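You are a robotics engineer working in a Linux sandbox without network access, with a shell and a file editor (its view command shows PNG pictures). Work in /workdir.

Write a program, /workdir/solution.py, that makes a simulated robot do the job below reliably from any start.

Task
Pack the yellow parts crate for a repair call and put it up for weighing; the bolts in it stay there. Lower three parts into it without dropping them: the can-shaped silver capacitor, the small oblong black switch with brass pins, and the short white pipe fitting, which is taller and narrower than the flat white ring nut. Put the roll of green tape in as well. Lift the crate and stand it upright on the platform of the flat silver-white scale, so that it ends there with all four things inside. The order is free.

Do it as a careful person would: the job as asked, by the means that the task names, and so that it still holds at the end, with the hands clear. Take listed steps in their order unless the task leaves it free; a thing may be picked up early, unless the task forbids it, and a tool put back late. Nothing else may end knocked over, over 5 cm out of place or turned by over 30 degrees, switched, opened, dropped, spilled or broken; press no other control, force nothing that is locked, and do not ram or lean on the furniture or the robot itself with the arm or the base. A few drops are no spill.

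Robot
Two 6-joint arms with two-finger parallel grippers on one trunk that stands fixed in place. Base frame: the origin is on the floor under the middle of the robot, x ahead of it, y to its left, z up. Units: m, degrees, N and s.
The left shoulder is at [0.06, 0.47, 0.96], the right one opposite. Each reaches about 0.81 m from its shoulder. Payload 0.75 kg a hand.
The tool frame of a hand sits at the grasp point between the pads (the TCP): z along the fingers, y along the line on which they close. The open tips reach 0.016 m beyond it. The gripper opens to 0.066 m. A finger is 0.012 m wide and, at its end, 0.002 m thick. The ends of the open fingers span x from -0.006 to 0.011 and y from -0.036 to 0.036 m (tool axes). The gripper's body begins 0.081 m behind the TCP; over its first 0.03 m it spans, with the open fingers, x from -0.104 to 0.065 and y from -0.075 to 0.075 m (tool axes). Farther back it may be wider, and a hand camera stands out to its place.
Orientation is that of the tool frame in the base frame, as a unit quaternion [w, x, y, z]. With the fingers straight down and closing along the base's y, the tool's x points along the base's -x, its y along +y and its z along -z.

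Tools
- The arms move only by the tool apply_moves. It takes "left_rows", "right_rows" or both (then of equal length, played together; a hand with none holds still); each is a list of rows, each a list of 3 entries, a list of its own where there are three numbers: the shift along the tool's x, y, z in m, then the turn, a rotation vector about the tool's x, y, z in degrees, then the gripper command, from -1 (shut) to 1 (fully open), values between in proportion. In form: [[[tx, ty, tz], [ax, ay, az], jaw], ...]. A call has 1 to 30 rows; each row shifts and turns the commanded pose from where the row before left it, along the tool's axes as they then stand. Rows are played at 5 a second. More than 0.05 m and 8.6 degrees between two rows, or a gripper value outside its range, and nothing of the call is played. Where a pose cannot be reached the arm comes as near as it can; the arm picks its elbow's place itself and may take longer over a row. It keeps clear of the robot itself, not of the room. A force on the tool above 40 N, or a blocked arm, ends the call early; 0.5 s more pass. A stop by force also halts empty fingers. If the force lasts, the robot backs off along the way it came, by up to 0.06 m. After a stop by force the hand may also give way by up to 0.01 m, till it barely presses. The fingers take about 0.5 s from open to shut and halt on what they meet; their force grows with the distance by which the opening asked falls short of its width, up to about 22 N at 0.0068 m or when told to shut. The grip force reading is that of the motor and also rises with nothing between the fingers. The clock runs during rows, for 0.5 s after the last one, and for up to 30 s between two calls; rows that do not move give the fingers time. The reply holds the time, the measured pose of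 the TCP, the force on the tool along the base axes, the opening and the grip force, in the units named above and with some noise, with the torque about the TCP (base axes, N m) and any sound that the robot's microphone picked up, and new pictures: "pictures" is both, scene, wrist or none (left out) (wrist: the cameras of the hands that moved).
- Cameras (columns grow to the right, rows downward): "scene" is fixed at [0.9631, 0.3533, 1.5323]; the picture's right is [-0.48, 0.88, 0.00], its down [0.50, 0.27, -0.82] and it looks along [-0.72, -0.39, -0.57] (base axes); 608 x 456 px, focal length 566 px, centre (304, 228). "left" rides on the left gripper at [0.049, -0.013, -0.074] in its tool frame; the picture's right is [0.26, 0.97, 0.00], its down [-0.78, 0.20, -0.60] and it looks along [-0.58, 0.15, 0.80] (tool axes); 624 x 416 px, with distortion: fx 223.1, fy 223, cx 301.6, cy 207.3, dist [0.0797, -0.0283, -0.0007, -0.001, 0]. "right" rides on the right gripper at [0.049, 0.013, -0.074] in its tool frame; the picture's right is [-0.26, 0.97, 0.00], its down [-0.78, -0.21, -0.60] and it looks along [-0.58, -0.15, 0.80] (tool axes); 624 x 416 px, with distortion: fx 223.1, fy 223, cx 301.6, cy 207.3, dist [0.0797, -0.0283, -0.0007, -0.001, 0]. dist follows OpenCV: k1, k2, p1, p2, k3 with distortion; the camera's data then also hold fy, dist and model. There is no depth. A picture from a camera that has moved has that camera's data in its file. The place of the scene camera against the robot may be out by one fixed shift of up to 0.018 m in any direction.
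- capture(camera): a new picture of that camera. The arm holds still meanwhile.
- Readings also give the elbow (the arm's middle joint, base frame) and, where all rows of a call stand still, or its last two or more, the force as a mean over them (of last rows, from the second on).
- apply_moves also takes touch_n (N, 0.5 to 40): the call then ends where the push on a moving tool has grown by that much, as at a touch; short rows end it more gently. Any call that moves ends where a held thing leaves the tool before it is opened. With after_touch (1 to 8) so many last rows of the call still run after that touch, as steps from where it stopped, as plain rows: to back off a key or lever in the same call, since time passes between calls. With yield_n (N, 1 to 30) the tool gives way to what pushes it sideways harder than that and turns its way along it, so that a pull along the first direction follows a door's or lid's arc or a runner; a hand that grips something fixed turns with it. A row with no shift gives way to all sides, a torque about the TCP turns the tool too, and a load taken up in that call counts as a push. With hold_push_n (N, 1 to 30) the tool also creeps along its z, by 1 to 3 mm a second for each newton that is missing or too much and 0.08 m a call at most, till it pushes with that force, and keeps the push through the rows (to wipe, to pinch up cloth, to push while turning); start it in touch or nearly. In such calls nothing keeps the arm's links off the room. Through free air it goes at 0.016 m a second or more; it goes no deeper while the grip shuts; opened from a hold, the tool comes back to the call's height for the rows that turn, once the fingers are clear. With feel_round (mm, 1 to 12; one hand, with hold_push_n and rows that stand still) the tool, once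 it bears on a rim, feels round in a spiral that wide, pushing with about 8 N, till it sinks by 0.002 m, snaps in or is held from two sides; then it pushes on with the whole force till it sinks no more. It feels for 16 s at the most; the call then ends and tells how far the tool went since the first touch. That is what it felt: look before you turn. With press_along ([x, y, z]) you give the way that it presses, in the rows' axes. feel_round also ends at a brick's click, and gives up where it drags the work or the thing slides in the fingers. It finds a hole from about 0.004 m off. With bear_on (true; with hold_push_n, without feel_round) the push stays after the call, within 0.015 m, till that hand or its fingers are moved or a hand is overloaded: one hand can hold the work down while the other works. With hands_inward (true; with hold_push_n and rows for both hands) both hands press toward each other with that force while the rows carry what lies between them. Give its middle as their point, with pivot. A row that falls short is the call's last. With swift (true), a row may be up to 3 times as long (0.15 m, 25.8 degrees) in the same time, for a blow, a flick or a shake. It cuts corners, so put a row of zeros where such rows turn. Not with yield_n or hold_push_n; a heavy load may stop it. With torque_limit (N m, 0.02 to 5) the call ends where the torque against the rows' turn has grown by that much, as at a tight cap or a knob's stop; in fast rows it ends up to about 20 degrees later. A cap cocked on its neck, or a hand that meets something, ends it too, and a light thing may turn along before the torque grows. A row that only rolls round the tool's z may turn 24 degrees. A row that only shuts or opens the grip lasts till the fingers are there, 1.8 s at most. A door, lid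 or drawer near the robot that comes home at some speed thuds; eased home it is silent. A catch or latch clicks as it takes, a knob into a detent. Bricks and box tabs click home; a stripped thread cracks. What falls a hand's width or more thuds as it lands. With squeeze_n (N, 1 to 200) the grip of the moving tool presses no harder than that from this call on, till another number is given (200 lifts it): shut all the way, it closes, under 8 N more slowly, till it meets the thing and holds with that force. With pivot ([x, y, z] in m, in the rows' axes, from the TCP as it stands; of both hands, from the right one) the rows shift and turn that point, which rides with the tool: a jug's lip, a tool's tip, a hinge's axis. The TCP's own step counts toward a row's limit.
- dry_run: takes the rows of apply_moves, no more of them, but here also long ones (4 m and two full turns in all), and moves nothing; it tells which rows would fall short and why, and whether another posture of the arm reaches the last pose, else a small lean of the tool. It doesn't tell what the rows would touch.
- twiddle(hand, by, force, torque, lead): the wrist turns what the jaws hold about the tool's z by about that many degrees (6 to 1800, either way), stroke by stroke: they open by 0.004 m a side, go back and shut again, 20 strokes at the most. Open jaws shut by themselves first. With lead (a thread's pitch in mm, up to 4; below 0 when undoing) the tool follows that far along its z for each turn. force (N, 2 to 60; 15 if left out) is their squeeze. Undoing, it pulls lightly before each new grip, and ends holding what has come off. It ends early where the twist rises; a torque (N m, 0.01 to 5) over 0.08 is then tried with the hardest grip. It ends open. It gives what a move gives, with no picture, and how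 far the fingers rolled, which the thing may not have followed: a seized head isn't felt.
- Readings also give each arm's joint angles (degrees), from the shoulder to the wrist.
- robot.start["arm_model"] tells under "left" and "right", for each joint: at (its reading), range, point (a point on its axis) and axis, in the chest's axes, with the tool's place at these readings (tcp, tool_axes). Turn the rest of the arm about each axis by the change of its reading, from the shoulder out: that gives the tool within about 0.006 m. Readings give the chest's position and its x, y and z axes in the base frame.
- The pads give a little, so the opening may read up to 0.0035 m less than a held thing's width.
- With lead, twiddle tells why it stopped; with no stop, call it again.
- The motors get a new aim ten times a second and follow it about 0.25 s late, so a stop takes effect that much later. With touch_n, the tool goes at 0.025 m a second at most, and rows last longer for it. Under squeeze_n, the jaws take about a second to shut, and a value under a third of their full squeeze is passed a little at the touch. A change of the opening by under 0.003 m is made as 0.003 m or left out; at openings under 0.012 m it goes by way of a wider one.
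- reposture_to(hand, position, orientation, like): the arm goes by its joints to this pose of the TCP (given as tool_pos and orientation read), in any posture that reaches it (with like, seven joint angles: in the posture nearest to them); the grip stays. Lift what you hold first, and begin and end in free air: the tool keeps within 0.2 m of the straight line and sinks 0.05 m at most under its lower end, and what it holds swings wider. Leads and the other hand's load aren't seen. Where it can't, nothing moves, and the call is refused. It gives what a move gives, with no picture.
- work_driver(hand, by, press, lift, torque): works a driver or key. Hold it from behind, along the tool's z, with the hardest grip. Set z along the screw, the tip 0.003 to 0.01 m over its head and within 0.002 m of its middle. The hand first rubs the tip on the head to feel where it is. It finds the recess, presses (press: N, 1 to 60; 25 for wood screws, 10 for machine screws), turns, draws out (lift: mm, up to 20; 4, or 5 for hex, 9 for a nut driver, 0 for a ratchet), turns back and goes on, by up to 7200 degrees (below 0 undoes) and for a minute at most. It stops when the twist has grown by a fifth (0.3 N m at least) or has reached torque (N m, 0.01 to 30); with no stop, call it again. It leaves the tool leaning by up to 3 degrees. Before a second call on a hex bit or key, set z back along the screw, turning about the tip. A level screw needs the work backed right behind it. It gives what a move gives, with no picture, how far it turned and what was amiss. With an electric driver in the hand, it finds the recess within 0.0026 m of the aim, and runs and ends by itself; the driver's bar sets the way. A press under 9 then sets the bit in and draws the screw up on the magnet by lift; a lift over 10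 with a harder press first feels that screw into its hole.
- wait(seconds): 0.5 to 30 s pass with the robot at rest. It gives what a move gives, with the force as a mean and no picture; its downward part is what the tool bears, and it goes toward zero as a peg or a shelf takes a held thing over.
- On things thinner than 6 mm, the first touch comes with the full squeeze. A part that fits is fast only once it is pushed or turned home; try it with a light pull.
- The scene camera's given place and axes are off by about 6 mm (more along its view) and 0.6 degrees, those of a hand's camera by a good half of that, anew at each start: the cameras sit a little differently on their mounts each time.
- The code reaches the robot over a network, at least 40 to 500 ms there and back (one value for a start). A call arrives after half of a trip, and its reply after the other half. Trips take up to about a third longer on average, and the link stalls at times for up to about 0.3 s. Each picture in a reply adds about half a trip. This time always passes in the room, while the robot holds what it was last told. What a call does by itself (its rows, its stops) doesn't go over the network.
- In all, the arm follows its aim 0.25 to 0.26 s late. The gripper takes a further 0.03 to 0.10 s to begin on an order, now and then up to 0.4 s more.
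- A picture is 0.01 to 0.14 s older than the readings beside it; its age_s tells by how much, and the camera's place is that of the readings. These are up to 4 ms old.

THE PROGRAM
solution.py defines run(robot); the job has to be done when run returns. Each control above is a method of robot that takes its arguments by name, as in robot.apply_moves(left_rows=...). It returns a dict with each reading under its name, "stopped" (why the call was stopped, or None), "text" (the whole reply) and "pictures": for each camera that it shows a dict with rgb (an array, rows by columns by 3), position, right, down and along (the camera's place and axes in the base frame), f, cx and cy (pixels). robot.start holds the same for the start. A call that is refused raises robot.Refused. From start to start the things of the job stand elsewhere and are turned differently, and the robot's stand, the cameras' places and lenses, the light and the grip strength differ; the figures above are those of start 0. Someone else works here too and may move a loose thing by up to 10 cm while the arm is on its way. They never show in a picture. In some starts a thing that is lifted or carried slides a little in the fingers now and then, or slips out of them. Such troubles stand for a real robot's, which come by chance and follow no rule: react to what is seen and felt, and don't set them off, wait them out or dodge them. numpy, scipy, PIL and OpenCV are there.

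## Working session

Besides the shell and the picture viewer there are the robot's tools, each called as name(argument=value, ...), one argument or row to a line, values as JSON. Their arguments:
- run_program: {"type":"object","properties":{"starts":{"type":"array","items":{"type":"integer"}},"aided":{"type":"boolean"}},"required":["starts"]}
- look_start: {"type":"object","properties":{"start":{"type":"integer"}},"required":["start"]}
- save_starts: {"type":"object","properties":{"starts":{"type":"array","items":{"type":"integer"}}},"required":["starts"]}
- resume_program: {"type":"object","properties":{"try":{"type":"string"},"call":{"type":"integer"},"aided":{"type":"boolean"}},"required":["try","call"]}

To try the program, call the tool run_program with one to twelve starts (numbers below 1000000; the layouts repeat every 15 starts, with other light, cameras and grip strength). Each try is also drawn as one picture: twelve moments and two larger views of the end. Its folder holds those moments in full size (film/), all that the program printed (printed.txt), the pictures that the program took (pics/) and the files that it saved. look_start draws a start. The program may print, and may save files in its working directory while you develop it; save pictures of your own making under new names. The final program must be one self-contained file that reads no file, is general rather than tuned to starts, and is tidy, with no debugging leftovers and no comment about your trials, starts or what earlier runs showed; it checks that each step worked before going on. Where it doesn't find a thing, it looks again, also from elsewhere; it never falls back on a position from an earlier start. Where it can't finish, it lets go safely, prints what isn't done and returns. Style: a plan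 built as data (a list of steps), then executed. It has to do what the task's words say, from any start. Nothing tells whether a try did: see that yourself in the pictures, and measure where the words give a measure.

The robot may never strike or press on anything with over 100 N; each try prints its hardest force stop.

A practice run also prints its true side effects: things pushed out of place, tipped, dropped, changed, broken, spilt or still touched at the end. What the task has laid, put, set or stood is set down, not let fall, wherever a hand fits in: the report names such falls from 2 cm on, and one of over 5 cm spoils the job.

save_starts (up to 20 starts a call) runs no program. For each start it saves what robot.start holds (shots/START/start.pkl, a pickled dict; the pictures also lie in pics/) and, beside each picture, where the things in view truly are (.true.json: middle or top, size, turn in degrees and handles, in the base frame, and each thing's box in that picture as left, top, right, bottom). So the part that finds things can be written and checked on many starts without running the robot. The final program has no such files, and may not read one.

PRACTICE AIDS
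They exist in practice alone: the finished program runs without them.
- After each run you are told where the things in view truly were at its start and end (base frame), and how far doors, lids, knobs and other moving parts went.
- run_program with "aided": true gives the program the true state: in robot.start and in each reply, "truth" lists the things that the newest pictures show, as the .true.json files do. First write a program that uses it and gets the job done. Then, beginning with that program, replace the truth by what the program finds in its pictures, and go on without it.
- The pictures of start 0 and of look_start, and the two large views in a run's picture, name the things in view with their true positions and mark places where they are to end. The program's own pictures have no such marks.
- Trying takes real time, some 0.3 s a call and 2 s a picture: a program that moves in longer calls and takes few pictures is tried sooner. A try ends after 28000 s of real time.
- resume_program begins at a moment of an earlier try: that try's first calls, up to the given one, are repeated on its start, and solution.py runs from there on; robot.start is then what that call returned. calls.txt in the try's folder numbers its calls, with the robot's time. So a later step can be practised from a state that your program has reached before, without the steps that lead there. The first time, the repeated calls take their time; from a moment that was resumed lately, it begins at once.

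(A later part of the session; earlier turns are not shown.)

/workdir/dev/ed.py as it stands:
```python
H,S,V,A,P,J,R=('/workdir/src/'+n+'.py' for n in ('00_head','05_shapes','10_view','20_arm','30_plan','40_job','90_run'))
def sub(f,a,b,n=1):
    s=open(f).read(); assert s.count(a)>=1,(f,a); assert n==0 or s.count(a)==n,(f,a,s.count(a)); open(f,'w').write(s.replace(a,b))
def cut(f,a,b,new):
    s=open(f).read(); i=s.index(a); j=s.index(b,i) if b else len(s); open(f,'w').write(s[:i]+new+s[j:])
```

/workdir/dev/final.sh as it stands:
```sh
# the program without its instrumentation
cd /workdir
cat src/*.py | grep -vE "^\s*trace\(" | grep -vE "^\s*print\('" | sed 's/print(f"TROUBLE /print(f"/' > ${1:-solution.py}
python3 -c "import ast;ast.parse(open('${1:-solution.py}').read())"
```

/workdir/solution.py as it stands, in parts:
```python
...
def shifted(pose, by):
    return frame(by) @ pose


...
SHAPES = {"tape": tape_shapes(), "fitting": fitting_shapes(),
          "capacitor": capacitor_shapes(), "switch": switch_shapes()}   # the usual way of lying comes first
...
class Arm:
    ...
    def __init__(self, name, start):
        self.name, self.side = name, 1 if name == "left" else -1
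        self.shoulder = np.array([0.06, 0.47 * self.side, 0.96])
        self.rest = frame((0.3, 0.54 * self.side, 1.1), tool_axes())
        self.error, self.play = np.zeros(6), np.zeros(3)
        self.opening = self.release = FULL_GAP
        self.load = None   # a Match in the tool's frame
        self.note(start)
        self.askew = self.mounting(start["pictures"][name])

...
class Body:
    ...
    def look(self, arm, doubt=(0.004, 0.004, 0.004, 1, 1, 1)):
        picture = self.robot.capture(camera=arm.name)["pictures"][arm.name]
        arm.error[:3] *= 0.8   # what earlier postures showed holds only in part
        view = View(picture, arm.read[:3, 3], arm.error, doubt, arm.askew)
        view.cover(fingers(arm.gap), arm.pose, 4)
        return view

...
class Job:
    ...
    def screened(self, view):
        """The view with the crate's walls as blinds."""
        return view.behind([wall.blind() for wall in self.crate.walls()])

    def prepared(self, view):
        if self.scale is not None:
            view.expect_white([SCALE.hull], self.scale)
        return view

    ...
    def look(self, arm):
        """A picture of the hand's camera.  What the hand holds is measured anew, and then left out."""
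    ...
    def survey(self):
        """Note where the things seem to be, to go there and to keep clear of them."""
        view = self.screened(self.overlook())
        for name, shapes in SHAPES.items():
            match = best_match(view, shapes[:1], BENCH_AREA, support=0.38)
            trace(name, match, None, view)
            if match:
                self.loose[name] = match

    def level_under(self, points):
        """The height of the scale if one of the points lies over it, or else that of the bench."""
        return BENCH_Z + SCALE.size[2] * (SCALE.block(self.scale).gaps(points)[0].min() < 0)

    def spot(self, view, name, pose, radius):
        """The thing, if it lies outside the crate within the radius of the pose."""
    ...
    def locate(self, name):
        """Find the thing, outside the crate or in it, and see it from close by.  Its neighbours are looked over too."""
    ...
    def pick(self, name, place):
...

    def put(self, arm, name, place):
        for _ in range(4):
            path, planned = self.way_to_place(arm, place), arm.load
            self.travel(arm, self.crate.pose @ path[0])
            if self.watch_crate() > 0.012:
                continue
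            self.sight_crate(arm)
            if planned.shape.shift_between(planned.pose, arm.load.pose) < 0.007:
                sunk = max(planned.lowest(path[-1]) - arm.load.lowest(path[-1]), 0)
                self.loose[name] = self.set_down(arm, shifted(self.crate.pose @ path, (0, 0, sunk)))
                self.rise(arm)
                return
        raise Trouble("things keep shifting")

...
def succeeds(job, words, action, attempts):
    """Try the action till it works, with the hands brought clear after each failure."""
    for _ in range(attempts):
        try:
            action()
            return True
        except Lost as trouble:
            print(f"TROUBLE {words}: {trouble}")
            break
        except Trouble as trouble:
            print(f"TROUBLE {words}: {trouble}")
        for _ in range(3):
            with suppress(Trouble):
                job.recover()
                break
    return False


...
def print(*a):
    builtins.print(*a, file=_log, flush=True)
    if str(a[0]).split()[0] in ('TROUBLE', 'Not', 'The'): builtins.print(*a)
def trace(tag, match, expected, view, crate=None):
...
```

```bash
cd /workdir/dev; python3 - <<'E'
from ed import *
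sub(A, '''        self.shoulder = np.array([0.06, 0.47 * self.side, 0.96])
''', '''        self.shoulder = np.add(start["chest position"], start["arm_model"][name]["point"][1])
''')
E
cd ..; sh dev/final.sh; awk 'length>120{print FNR": "length": "$0}' solution.py; grep -n "trace\|print(" solution.py; sed -n '/^# The job/,$p' solution.py | sed -n '1,275p'
```

```text
1075: 121: SCENE_DOUBT, HAND_DOUBT = (0.015, 0.015, 0.015, 0.6, 0.6, 0.6), (0.005, 0.005, 0.006, 3, 3, 3)   # of an unchecked camera
1588:            print(f"{words}: {trouble}")
1591:            print(f"{words}: {trouble}")
1609:    print("Not done: " + "; ".join(left) if left else "The packed crate stands on the scale.")
# The job
# ---------------------------------------------------------------------------------------------

BENCH_AREA = (0.18, 0.7, -0.52, 0.52)
LOOKOUTS = [(0.52, 0.0), (0.56, 0.2), (0.36, 0.24), (0.42, 0.42), (0.56, -0.24), (0.36, -0.24), (0.42, -0.42)]
SCENE_DOUBT, HAND_DOUBT = (0.015, 0.015, 0.015, 0.6, 0.6, 0.6), (0.005, 0.005, 0.006, 3, 3, 3)   # of an unchecked camera
PINCH_OPENING = 0.03
HOVER = 0.027   # the crate is carried this far over the platform
STANDS = [standing(-0.021, 0.007, -11, 0), standing(0, 0.03, 0, 0)]   # on the platform; both keep off the button


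class Job:
    """What is known of the bench, and the skills that the plan is made of."""

    def __init__(self, robot):
        self.body = Body(robot)
        self.crate = Packing()
        self.scale = None
        self.stand = None      # how the crate is to stand on the platform
        self.loose = {}        # Matches of the things that lie outside the crate
        self.taken = None      # the name of the thing in hand, and the pose it was taken from
        self.handled = set()   # the names of the things that have been in hand
        self.carrying = False  # whether the hands hold the crate

    # ----- Moving among the things -----

    def fixtures(self):
        blocks = [Block(standing(0.5, 0, z=0), (1, 1, BENCH_Z - 0.015))]
        if self.scale is not None:
            blocks.append(SCALE.block(self.scale))
        return blocks + (self.crate.walls() if self.crate.pose is not None else [])

    def things(self, but=None):
        loose = [thing.shape.block(thing.pose) for name, thing in self.loose.items() if name != but]
        return loose + self.crate.contents()

    def climb(self, arm, pose, points, also=()):
        """The way up from a pose.  Things that the hand straddles there are left straight behind."""
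        others = [block for block in self.things() if block.distance(carry(pose, points)).min() > 0.003]
        return way_out(arm, pose, points, [*self.fixtures(), *others, *also])

    def descent(self, arm, goal, points, also=()):
        return np.array(self.climb(arm, goal, points, also)[::-1] + [goal])

    def rise(self, arm, also=()):
        self.body.follow({arm: self.climb(arm, arm.pose, arm.points(), also)}, 0.014)

    def cross(self, arm, goal):
        self.rise(arm)
        self.body.follow({arm: way_across(arm, arm.pose, goal, arm.points())})

    def park(self, but=None):
        for arm in self.body.arms:
            if arm is not but and apart(arm.pose, arm.rest) > 0.05:
                self.cross(arm, arm.rest)

    def travel(self, arm, goal):
        """Go over everything to a pose at the safe height, with the other arm out of the way."""
        self.park(but=arm)
        self.cross(arm, goal)

    # ----- Looking -----

    def screened(self, view):
        """The view with the crate's walls as blinds."""
        return view.behind([wall.blind() for wall in self.crate.walls()])

    def prepared(self, view):
        if self.scale is not None:
            view.expect_white([SCALE.hull], self.scale)
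        return view

    def overlook(self, doubt=FIXED):
        return self.prepared(self.body.overlook(doubt))

    def look(self, arm):
        """A picture of the hand's camera.  What the hand holds is measured anew, and then left out."""
        view = self.prepared(self.body.look(arm))
        if arm.load:
            doubt, view.doubt = view.doubt, FIXED
            match = view.refit(arm.load.shape, arm.pose @ arm.load.pose, HELD)
            if match.support > 0.45:
                arm.load = replace(match, pose=inverse(arm.pose) @ match.pose)
            view.doubt = doubt
            view.cover([arm.load.shape.hull], arm.pose @ arm.load.pose, 5)
        return view

    def face(self, point, arm=None):
        """Point a hand's camera at the point.  Gives the arm."""
        arm = arm or min(self.body.arms, key=lambda arm: np.linalg.norm(point - arm.shoulder))
        self.travel(arm, vantage(arm, point))
        return arm

    def views_of_bench(self, scene_doubt=FIXED):
        """Pictures from more and more places."""
        self.park()
        yield self.overlook(scene_doubt)
        for x, y in LOOKOUTS:
            yield self.look(self.face(np.array([x, y, BENCH_Z])))

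    def watch_crate(self, looseness=RESTING):
        """Follow the crate with the scene camera, unless an arm hides it.  Gives how far it seems to have moved."""
        view, old = self.overlook(), self.crate.pose
        if self.scale is not None and self.level_under_crate() > BENCH_Z:
            foot = Block(shifted(old, (0, 0, -0.01)), (0.08, 0.123, 0.025))
            view = view.behind([foot.blind()])   # its outline is unsure against the scale's glare
        match = view.fit(CRATE, old, looseness, WIDELY[1:])
        if match.support < 0.65 and looseness is RESTING:
            match = best_of(view.search(CRATE, around(old, 0.13), old[2, 3]), match.support + 0.15, 0.3) or match
        if match.good(0.55, 0.2):
            self.crate.pose = CRATE.turned_like(match.pose, old)
        return CRATE.shift_between(self.crate.pose, old)

    def sight_crate(self, arm):
        """A picture of the hand's camera, by which the hand's pose is tied to the crate's if its outline shows."""
        view = self.look(arm)
        match = view.refit(CRATE, self.crate.pose, FIXED, WIDELY[1:], (40, *WIDELY))
        if match.good(0.35, 0.03) and np.linalg.norm((arm.error + match.correction)[:3]) < 0.022:
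            view.correct(match.correction)
        elif match.visible > 0.1:
            raise Trouble("the crate is not where it was")
        return self.screened(view)

    def find_large(self, shape, views):
        """The pose of the crate or the scale and the view that shows it best.  It ends at one that leaves no doubt."""
        found = []
        for view in views:
            match = best_match(view, [shape], BENCH_AREA, visible=0.4)
            if match:
                found.append((match, view))
                if match.support > 0.8:
                    break
        if not found:
            raise Lost("it is not to be seen")
        match, view = max(found, key=lambda sighting: sighting[0].support)
        view.correct(match.correction)
        return match.pose, view

    def find_crate(self):
        """Find the crate, and learn from it how far each camera is off."""
        self.crate.pose, view = self.find_large(CRATE, self.views_of_bench(SCENE_DOUBT))
        self.crate.orient(view)
        for arm, looseness in zip(self.body.arms, (LEVEL, RESTING)):
            view = self.body.look(self.face(self.crate.pose[:3, 3] - [0.03, 0, 0], arm), HAND_DOUBT)
            match = best_of((view.fit(CRATE, self.crate.pose @ frame((0, along, 0)), looseness, (40, *WIDELY))
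                             for along in (0, 0.01, -0.01)), 0.45, 0.25)
            if not match:
                raise Trouble(f"the {arm.name} hand does not see the crate")
            view.correct(match.correction)
            self.crate.pose = match.pose
            self.crate.note_floor(self.screened(view))
        self.park()
        view = self.body.overlook(SCENE_DOUBT)
        match = view.fit(CRATE, self.crate.pose, FIXED, WIDELY)
        if not match.good(0.6, 0.4) or np.linalg.norm(match.correction[:3]) > 0.045:
            raise Trouble("the cameras disagree about the crate")
        view.correct(match.correction)

    def find_scale(self):
        self.scale, _ = self.find_large(SCALE, map(self.screened, self.views_of_bench()))

    def survey(self):
        """Note where the things seem to be, to go there and to keep clear of them."""
        view = self.screened(self.overlook())
        for name, shapes in SHAPES.items():
            match = best_match(view, shapes[:1], BENCH_AREA, support=0.38)
            if match:
                self.loose[name] = match

    def level_under(self, points):
        """The height of the scale if one of the points lies over it, or else that of the bench."""
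        return BENCH_Z + SCALE.size[2] * (SCALE.block(self.scale).gaps(points)[0].min() < 0)

    def spot(self, view, name, pose, radius):
        """The thing, if it lies outside the crate within the radius of the pose."""
        view, area = self.screened(view), around(pose, radius)
        levels = sorted({BENCH_Z, self.level_under(carry(pose, patch(radius, radius, 0)))})
        for shapes in (SHAPES[name][:1], SHAPES[name]):
            match = best_of(match for shape in shapes for z in levels for match in view.search(shape, area, z)
                            if z == self.level_under(match.pose[:3, 3]) and not self.crate.spans(match.pose))
            if match:
                return match
        return None

    def seen_inside(self, name, guess):
        """Look into the crate for the thing, from either side, and note how it lies."""
        found = None
        for arm in sorted(self.body.arms, key=lambda arm: -apart(arm.pose, arm.rest)):
            view = self.sight_crate(self.face(np.r_[guess[:2, 3], self.crate.pose[2, 3] + 0.04], arm))
            match = self.crate.recognise(view, name)
            found = best_of([found, match], 0.4, 0.35)
            if found and found.support > 0.6:
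                break
        if found:
            self.crate.things[name] = replace(found, pose=inverse(self.crate.pose) @ found.pose)
            self.crate.note_floor(view)
        return bool(found)

    def guesses(self, name):
        """Poses near which the thing may be, the likeliest first."""
        if name in self.loose:
            yield self.loose.pop(name).pose
        for count, view in enumerate(self.views_of_bench()):
            for shapes in (SHAPES[name][:1], SHAPES[name][1:]):
                match = best_match(self.screened(view), shapes, BENCH_AREA, support=0.45)
                if match:
                    yield match.pose
            if count == 0:
                yield self.crate.pose

    def locate(self, name):
        """Find the thing, outside the crate or in it, and see it from close by.  Its neighbours are looked over too."""
        for guess in self.guesses(name):
            if self.crate.spans(guess):
                if name in self.handled and self.seen_inside(name, guess):
                    return
                continue
            view = self.look(self.face(guess[:3, 3]))
            match = self.spot(view, name, guess, 0.03) or self.spot(view, name, guess, 0.13)
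            if match:
                view.correct(match.correction)
                for other, thing in self.loose.items():
                    if apart(thing.pose, match.pose) < 0.2:
                        self.loose[other] = self.spot(view, other, thing.pose, 0.03) or thing
                self.loose[name] = match
                return
        raise Lost(f"the {name} is not to be seen")

    # ----- Packing -----

    def choose_grasp(self, name, place):
        """The arm, the grip and the thing's pose in the hand that serve best for both taking it and putting it in."""
        thing, blocks = self.loose[name], self.fixtures() + self.things(but=name)
        grasps = [(*grasp_for(arm, thing, grip, forward, blocks), arm, grip)
                  for arm in self.body.arms for grip in thing.shape.grips for forward in (10, 0, 20, 32, 45)]
        best, least = None, 2 * HOPELESS
        for pose, cost, arm, grip in sorted(grasps, key=lambda grasp: round(grasp[1] / 3)):
            if cost < min(HOPELESS, least - 4):
                load = replace(thing, pose=inverse(pose) @ thing.pose)
                cost += self.crate.place_for(arm, load, grip.release, place)[1]
                if cost < least:
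                    best, least = (arm, grip, load), cost
        if not best:
            raise Trouble(f"no hand gets at the {name}")
        return best

    def aim(self, arm, name, load):
        """Line the hand up with the thing by its own camera.  Gives the tool pose of the grasp."""
        for _ in range(3):
            view, seen = self.look(arm), self.loose[name]
            view = self.screened(view)
            match = (best_match(view, [seen.shape], around(seen.pose, 0.02), [seen.pose[2, 3]], 0.45)
                     or view.fit(seen.shape, seen.pose, RESTING, WIDELY[2:]))
            if not (match.good(0.35, 0.4) or match.support > 0.45 and match.visible > 0.4):
                break
            view.correct(match.correction)
            self.loose[name] = replace(match, pose=match.shape.turned_like(match.pose, seen.pose))
            grasp = self.loose[name].pose @ inverse(load.pose)
            if apart(grasp @ STAND_OFF, arm.pose) < 0.014:
                return grasp
            self.body.follow({arm: [grasp @ STAND_OFF]}, 0.014)
        raise Trouble(f"the {name} is not where it was")

    def pick(self, name, place):
        arm, grip, load = self.choose_grasp(name, place)
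        path = self.descent(arm, self.loose[name].pose @ inverse(load.pose) @ STAND_OFF, hand_points(grip.opening))
        arm.opening, arm.release = grip.opening, grip.release
        self.travel(arm, path[0])
        self.body.follow({arm: path}, 0.02)
        grasp = self.aim(arm, name, load)
        self.body.follow({arm: [between(grasp @ STAND_OFF, grasp, 0.3), grasp]}, 0.01)
        self.body.settle({arm: grasp})
        self.body.grip([arm], 0)
        if not 0.4 * grip.width < arm.gap < grip.width + 0.008:
            raise Trouble(f"the fingers missed the {name}")
```

```bash
cd /workdir; for r in runs/01[4-9]_*; do grep -A4 "STEP look over" $r/log.txt | grep none | sed "s|^|$r |"; done; ls -d runs/01[4-9]_* | wc -l; for r in runs/01[4-9]_*; do grep -A4 "STEP look over" $r/log.txt | tail -4 | awk '{split($3,a,"/"); if ($3!="none" && a[1]<0.55) print "'$r'", $2,$3,$4,$5,$6}'; done
```

```text
runs/016_start76   7 tape none
runs/017_start109   9 capacitor none
54
runs/014_start13 capacitor 0.52/1.00/1 [0.474 0.189 0.86
runs/014_start14 capacitor 0.53/1.00/1 [0.301 0.302 0.86
runs/015_start72 capacitor 0.53/1.00/1 [0.338 0.169 0.86
runs/017_start107 capacitor 0.48/1.00/1 [0.378 0.161 0.86
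runs/018_start109 capacitor 0.53/1.00/1 [0.275 0.25 0.86
runs/018_start119 capacitor 0.47/1.00/1 [0.298 0.304 0.86
runs/019_start132 capacitor 0.54/0.69/1 [0.342 0.162 0.86
```

```bash
cd /workdir/dev; python3 - <<'E'
from ed import *
sub(J, '''SCENE_DOUBT, HAND_DOUBT = (0.015, 0.015, 0.015, 0.6, 0.6, 0.6), (0.005, 0.005, 0.006, 3, 3, 3)   # of an unchecked camera
''', '''SCENE_DOUBT = (0.015, 0.015, 0.015, 0.6, 0.6, 0.6)   # how far off a camera may be before it is checked
HAND_DOUBT = (0.005, 0.005, 0.006, 3, 3, 3)
''')
sub(J, '''            trace(name, match, None, view)
            if match:
                self.loose[name] = match

''', '''            trace(name, match, None, view)
            if match:
                self.loose[name] = match
        for name in SHAPES:
            if name not in self.loose:
                with suppress(Lost):
                    self.locate(name)

''')
sub(J, '''    def prepared(self, view):
''', '''    def prepared(self, view):
        """The view with the scale known to be white, so that its glare is not taken for the crate."""
''')
sub(J, '''        """Follow the crate with the scene camera, unless an arm hides it.  Gives how far it seems to have moved."""
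''', '''        """Follow the crate with the scene camera, unless an arm hides it.  Gives how far it seems to have moved.

        A resting crate that is not where it was is searched for round about.
        """
''')
sub(J, '''            view, seen = self.look(arm), self.loose[name]
            view = self.screened(view)
''', '''            view, seen = self.screened(self.look(arm)), self.loose[name]
''')
sub(J, '''    def pick(self, name, place):
''', '''    def pick(self, name, place):
        """Take the thing in a grasp that suits its place in the crate, and lift it."""
''')
sub(J, '''    def put(self, arm, name, place):
''', '''    def put(self, arm, name, place):
        """Lower the load into the crate.  The way is planned anew if the crate or the load has shifted."""
''')
sub(R, '''        except Lost as trouble:
            print(f"TROUBLE {words}: {trouble}")
            break
        except Trouble as trouble:
            print(f"TROUBLE {words}: {trouble}")
''', '''        except Trouble as trouble:
            print(f"TROUBLE {words}: {trouble}")
            if isinstance(trouble, Lost):
                break
''')
E
cd ..; sh dev/final.sh; awk 'length>120{print FNR": "length": "$0}' solution.py; sed -n '/    def way_to_place/,$p' solution.py
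```

```text
    def way_to_place(self, arm, place):
        """The way down to the best place for the arm's load, in the crate's frame."""
        goal, cost = self.crate.place_for(arm, arm.load, arm.release, place)
        if cost > 1.5 * HOPELESS:
            raise Trouble("there is no room in the crate")
        return inverse(self.crate.pose) @ self.descent(arm, goal, arm.points())

    def set_down(self, arm, path):
        """Follow the path down with the load and let go at its end.  Gives the load as it was left."""
        self.body.follow({arm: path}, 0.01)
        if apart(arm.pose, path[-1]) > 0.003:
            self.body.follow({arm: path[-1:]}, 0.01)
        if apart(arm.pose, path[-1]) > 0.016:
            raise Trouble("something is in the way")
        left, arm.load = replace(arm.load, pose=arm.pose @ arm.load.pose), None
        self.body.grip([arm], arm.release)
        return left

    def put(self, arm, name, place):
        """Lower the load into the crate.  The way is planned anew if the crate or the load has shifted."""
        for _ in range(4):
            path, planned = self.way_to_place(arm, place), arm.load
            self.travel(arm, self.crate.pose @ path[0])
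            if self.watch_crate() > 0.012:
                continue
            self.sight_crate(arm)
            if planned.shape.shift_between(planned.pose, arm.load.pose) < 0.007:
                sunk = max(planned.lowest(path[-1]) - arm.load.lowest(path[-1]), 0)
                self.loose[name] = self.set_down(arm, shifted(self.crate.pose @ path, (0, 0, sunk)))
                self.rise(arm)
                return
        raise Trouble("things keep shifting")

    def holder(self):
        return next((arm for arm in self.body.arms if arm.load), None)

    def pack(self, name, place):
        """Lower the thing into the crate, near the place (ahead of its middle and to the left) if that can be."""
        if not self.holder():
            self.locate(name)
            if name in self.crate.things:
                return
            self.pick(name, place)
        self.put(self.holder(), name, place)
        self.locate(name)
        if name not in self.crate.things:
            raise Trouble(f"the {name} has not stayed in the crate")

    # ----- Weighing -----

    def level_under_crate(self):
        return self.level_under(carry(self.crate.pose, points_of([CRATE.hull])))

    def watch_scale(self):
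        """Follow the scale with the scene camera.  While the crate covers it, only a large move shows."""
        view = self.screened(self.overlook())
        match = view.fit(SCALE, self.scale, RESTING, WIDELY[1:])
        if match.support < 0.55:
            match = best_of(view.search(SCALE, around(self.scale, 0.13), BENCH_Z), 0.75)
        elif match.visible < 0.25 or self.level_under_crate() > BENCH_Z:
            match = None
        if match:
            self.scale = match.pose

    def on_platform(self, stand=None):
        """The pose in which the crate is to end."""
        return CRATE.turned_like(self.scale @ PLATFORM @ (self.stand if stand is None else stand), self.crate.pose)

    def choose_pinches(self):
        """The crate's stand, as central as the reach allows, and the tool pose for each hand."""
        options, blocks = [], [*self.things(), self.crate.divide()]
        for stand in STANDS:
            poses, costs = zip(*(pinch_for(arm, self.crate, self.on_platform(stand), blocks) for arm in self.body.arms))
            options.append((max(costs) + 300 * np.linalg.norm(stand[:3, 3]), stand, poses))
        cost, stand, poses = min(options, key=lambda option: option[0])
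        if cost > 2 * HOPELESS:
            raise Trouble("the hands do not get at the crate")
        return stand, poses

    def take_crate(self):
        """Pinch the crate's near wall with both hands."""
        self.stand, pinches = self.choose_pinches()
        paths = {}
        for arm, pinch in zip(self.body.arms, pinches):
            path = self.descent(arm, pinch, hand_points(PINCH_OPENING), [self.crate.divide()])
            paths[arm] = inverse(self.crate.pose) @ path
            arm.opening = arm.release = PINCH_OPENING
            self.cross(arm, path[0])
        self.expect_crate()
        for arm in self.body.arms:
            self.sight_crate(arm)
        for arm, path in paths.items():
            self.body.follow({arm: self.crate.pose @ path}, 0.01)
        self.body.settle({arm: self.crate.pose @ path[-1] for arm, path in paths.items()})
        self.expect_crate()
        self.carrying = True
        self.body.grip(self.body.arms, 0)
        self.expect_wall()

    def expect_crate(self):
        if self.watch_crate() > 0.012:
            raise Trouble("the crate has been moved")

    def bearers(self):
        """The arms that have the crate's wall between their fingers."""
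        return [arm for arm in self.body.arms if not arm.load and 0.001 < arm.gap < 0.008]

    def expect_wall(self):
        if self.bearers() != self.body.arms:
            raise Trouble("a hand does not have the crate's wall")

    def shift_crate(self, goal):
        """Move the hands that bear the crate so that it goes to the goal."""
        start = self.crate.pose
        holds = {arm: inverse(start) @ arm.pose for arm in self.bearers()}
        try:
            self.body.follow({arm: [between(start, goal, k / 4) @ hold for k in (1, 2, 3, 4)]
                              for arm, hold in holds.items()}, 0.008)
        finally:
            poses = [arm.pose @ inverse(hold) for arm, hold in holds.items()]
            self.crate.pose = between(poses[0], poses[-1], 0.5)

    def bring_crate(self, offset, tolerance):
        """Carry the crate till the scene camera sees it at this offset from its place on the platform."""
        for slack in (1, 1.5, 2, 2.5):
            self.expect_wall()
            self.shift_crate(shifted(self.on_platform(), offset))
            self.watch_crate(SWAYING)
            self.watch_scale()
            off = difference(self.crate.pose, shifted(self.on_platform(), offset))
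            if tilt_of(self.crate.pose) > 20:
                break
            if np.all(np.abs(off) < slack * np.array(tolerance)):
                return
        raise Trouble("the crate does not follow the hands")

    def upright_at(self, z):
        return standing(*self.crate.pose[:2, 3], yaw_of(self.crate.pose), z)

    def leave_crate(self):
        """Lower the crate onto what is under it and let go."""
        try:
            if self.bearers():
                self.shift_crate(self.upright_at(self.level_under_crate() - 0.004))
        finally:
            self.carrying = False
            self.body.grip(self.body.arms, PINCH_OPENING)
        self.watch_crate(SWAYING)
        for arm in self.body.arms:
            self.rise(arm, [self.crate.divide()])

    def crate_in_place(self):
        """Look whether the crate stands upright on the platform, off the button."""
        self.park()
        self.crate.pose = self.upright_at(self.level_under(self.crate.pose[:3, 3]))
        self.watch_crate()
        upright = self.crate.pose
        self.watch_crate(SWAYING)
        if tilt_of(self.crate.pose) < 4:
            self.crate.pose = upright
        self.watch_scale()
        seen = inverse(self.scale) @ self.crate.pose
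        off_button = CRATE.block(seen).gaps(BUTTON)[0] > BUTTON_RADIUS
        return tilt_of(seen) < 4 and apart(seen, PLATFORM) < 0.045 and off_button

    def weigh(self):
        """Stand the crate on the scale's platform.  It comes in from the side that has no button."""
        if self.crate_in_place():
            return
        self.take_crate()
        self.shift_crate(self.upright_at(self.on_platform()[2, 3] + HOVER))
        ahead = self.scale[:3, 0]
        before = ahead * (ahead @ difference(self.crate.pose, self.on_platform())[:3])
        self.bring_crate(before + (0, 0, HOVER), (0.012, 0.012, 0.006, 2.5, 2.5, 4))
        self.bring_crate((0, 0, HOVER), (0.003, 0.004, 0.008, 4, 4, 1.5))
        self.leave_crate()
        if not self.crate_in_place():
            raise Trouble("the crate does not stand where it should")

    # ----- When something has gone wrong -----

    def recover(self):
        """Get the hands clear.  The crate is set down; a part that is still held stays in the hand."""
        self.body.pause()
        if self.carrying:
            self.leave_crate()
        for arm in self.body.arms:
            if arm.load and arm.gap < EMPTY_GAP:
                fallen = arm.pose @ arm.load.pose
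                self.loose[self.taken[0]], arm.load = replace(arm.load, pose=standing(*fallen[:2, 3])), None
            if not arm.load and arm.opening == 0:
                self.body.grip([arm], arm.release)
            self.rise(arm)
        self.park()
        if self.crate.pose is not None:
            self.watch_crate()

    def put_back(self):
        """Set a part that is still held down where it was taken from."""
        arm = self.holder()
        if arm:
            name, pose = self.taken
            path = self.descent(arm, pose @ inverse(arm.load.pose), arm.points())
            self.travel(arm, path[0])
            self.loose[name] = self.set_down(arm, path)
            self.rise(arm)


# ---------------------------------------------------------------------------------------------
# The plan
# ---------------------------------------------------------------------------------------------

@dataclass(frozen=True)
class Step:
    words: str
    skill: object
    arguments: tuple = ()
    vital: bool = False   # without it, the later steps cannot be done


PACKING = [Step("put the switch into the crate", Job.pack, ("switch", (0.02, 0.02))),
           Step("put the tape into the crate", Job.pack, ("tape", (0.03, -0.04))),
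           Step("put the capacitor into the crate", Job.pack, ("capacitor", (0.03, 0.085))),
           Step("put the fitting into the crate", Job.pack, ("fitting", (-0.03, -0.075)))]
PLAN = [Step("find the crate", Job.find_crate, vital=True),
        Step("look over the bench", Job.survey),
        Step("find the scale", Job.find_scale, vital=True),
        *PACKING,
        *PACKING,   # a second round for what was out of sight or hemmed in at first
        Step("stand the crate on the scale", Job.weigh)]


def succeeds(job, words, action, attempts):
    """Try the action till it works, with the hands brought clear after each failure."""
    for _ in range(attempts):
        try:
            action()
            return True
        except Trouble as trouble:
            print(f"{words}: {trouble}")
            if isinstance(trouble, Lost):
                break
        for _ in range(3):
            with suppress(Trouble):
                job.recover()
                break
    return False


def run(robot):
    job, done = Job(robot), set()
    for step in PLAN:
        if step in done:
            continue
        if succeeds(job, step.words, lambda: step.skill(job, *step.arguments), attempts=4):
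            done.add(step)
        elif not succeeds(job, "put the part back", job.put_back, attempts=3) or step.vital:
            break
    left = [step.words for step in dict.fromkeys(PLAN) if step not in done]
    print("Not done: " + "; ".join(left) if left else "The packed crate stands on the scale.")
```

```bash
cd /workdir; cat src/90_run.py; wc -l src/*.py solution.py; cat dev/final.sh
```

```text
# ---------------------------------------------------------------------------------------------
# The plan
# ---------------------------------------------------------------------------------------------

@dataclass(frozen=True)
class Step:
    words: str
    skill: object
    arguments: tuple = ()
    vital: bool = False   # without it, the later steps cannot be done


PACKING = [Step("put the switch into the crate", Job.pack, ("switch", (0.02, 0.02))),
           Step("put the tape into the crate", Job.pack, ("tape", (0.03, -0.04))),
           Step("put the capacitor into the crate", Job.pack, ("capacitor", (0.03, 0.085))),
           Step("put the fitting into the crate", Job.pack, ("fitting", (-0.03, -0.075)))]
PLAN = [Step("find the crate", Job.find_crate, vital=True),
        Step("look over the bench", Job.survey),
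        Step("find the scale", Job.find_scale, vital=True),
        *PACKING,
        *PACKING,   # a second round for what was out of sight or hemmed in at first
        Step("stand the crate on the scale", Job.weigh)]


def succeeds(job, words, action, attempts):
    """Try the action till it works, with the hands brought clear after each failure."""
    for _ in range(attempts):
        try:
            action()
            return True
        except Trouble as trouble:
            print(f"TROUBLE {words}: {trouble}")
            if isinstance(trouble, Lost):
                break
        for _ in range(3):
            with suppress(Trouble):
                job.recover()
                break
    return False


def run(robot):
    job, done = Job(robot), set()
    for step in PLAN:
        if step in done:
            continue
        print('STEP', step.words)
        if succeeds(job, step.words, lambda: step.skill(job, *step.arguments), attempts=4):
            done.add(step)
        elif not succeeds(job, "put the part back", job.put_back, attempts=3) or step.vital:
            break
    left = [step.words for step in dict.fromkeys(PLAN) if step not in done]
    print("Not done: " + "; ".join(left) if left else "The packed crate stands on the scale.")
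   186 src/00_head.py
   226 src/05_shapes.py
   251 src/10_view.py
   203 src/20_arm.py
   201 src/30_plan.py
   523 src/40_job.py
    55 src/90_run.py
  1618 solution.py
  3263 total
# the program without its instrumentation
cd /workdir
cat src/*.py | grep -vE "^\s*trace\(" | grep -vE "^\s*print\('" | sed 's/print(f"TROUBLE /print(f"/' > ${1:-solution.py}
python3 -c "import ast;ast.parse(open('${1:-solution.py}').read())"
```

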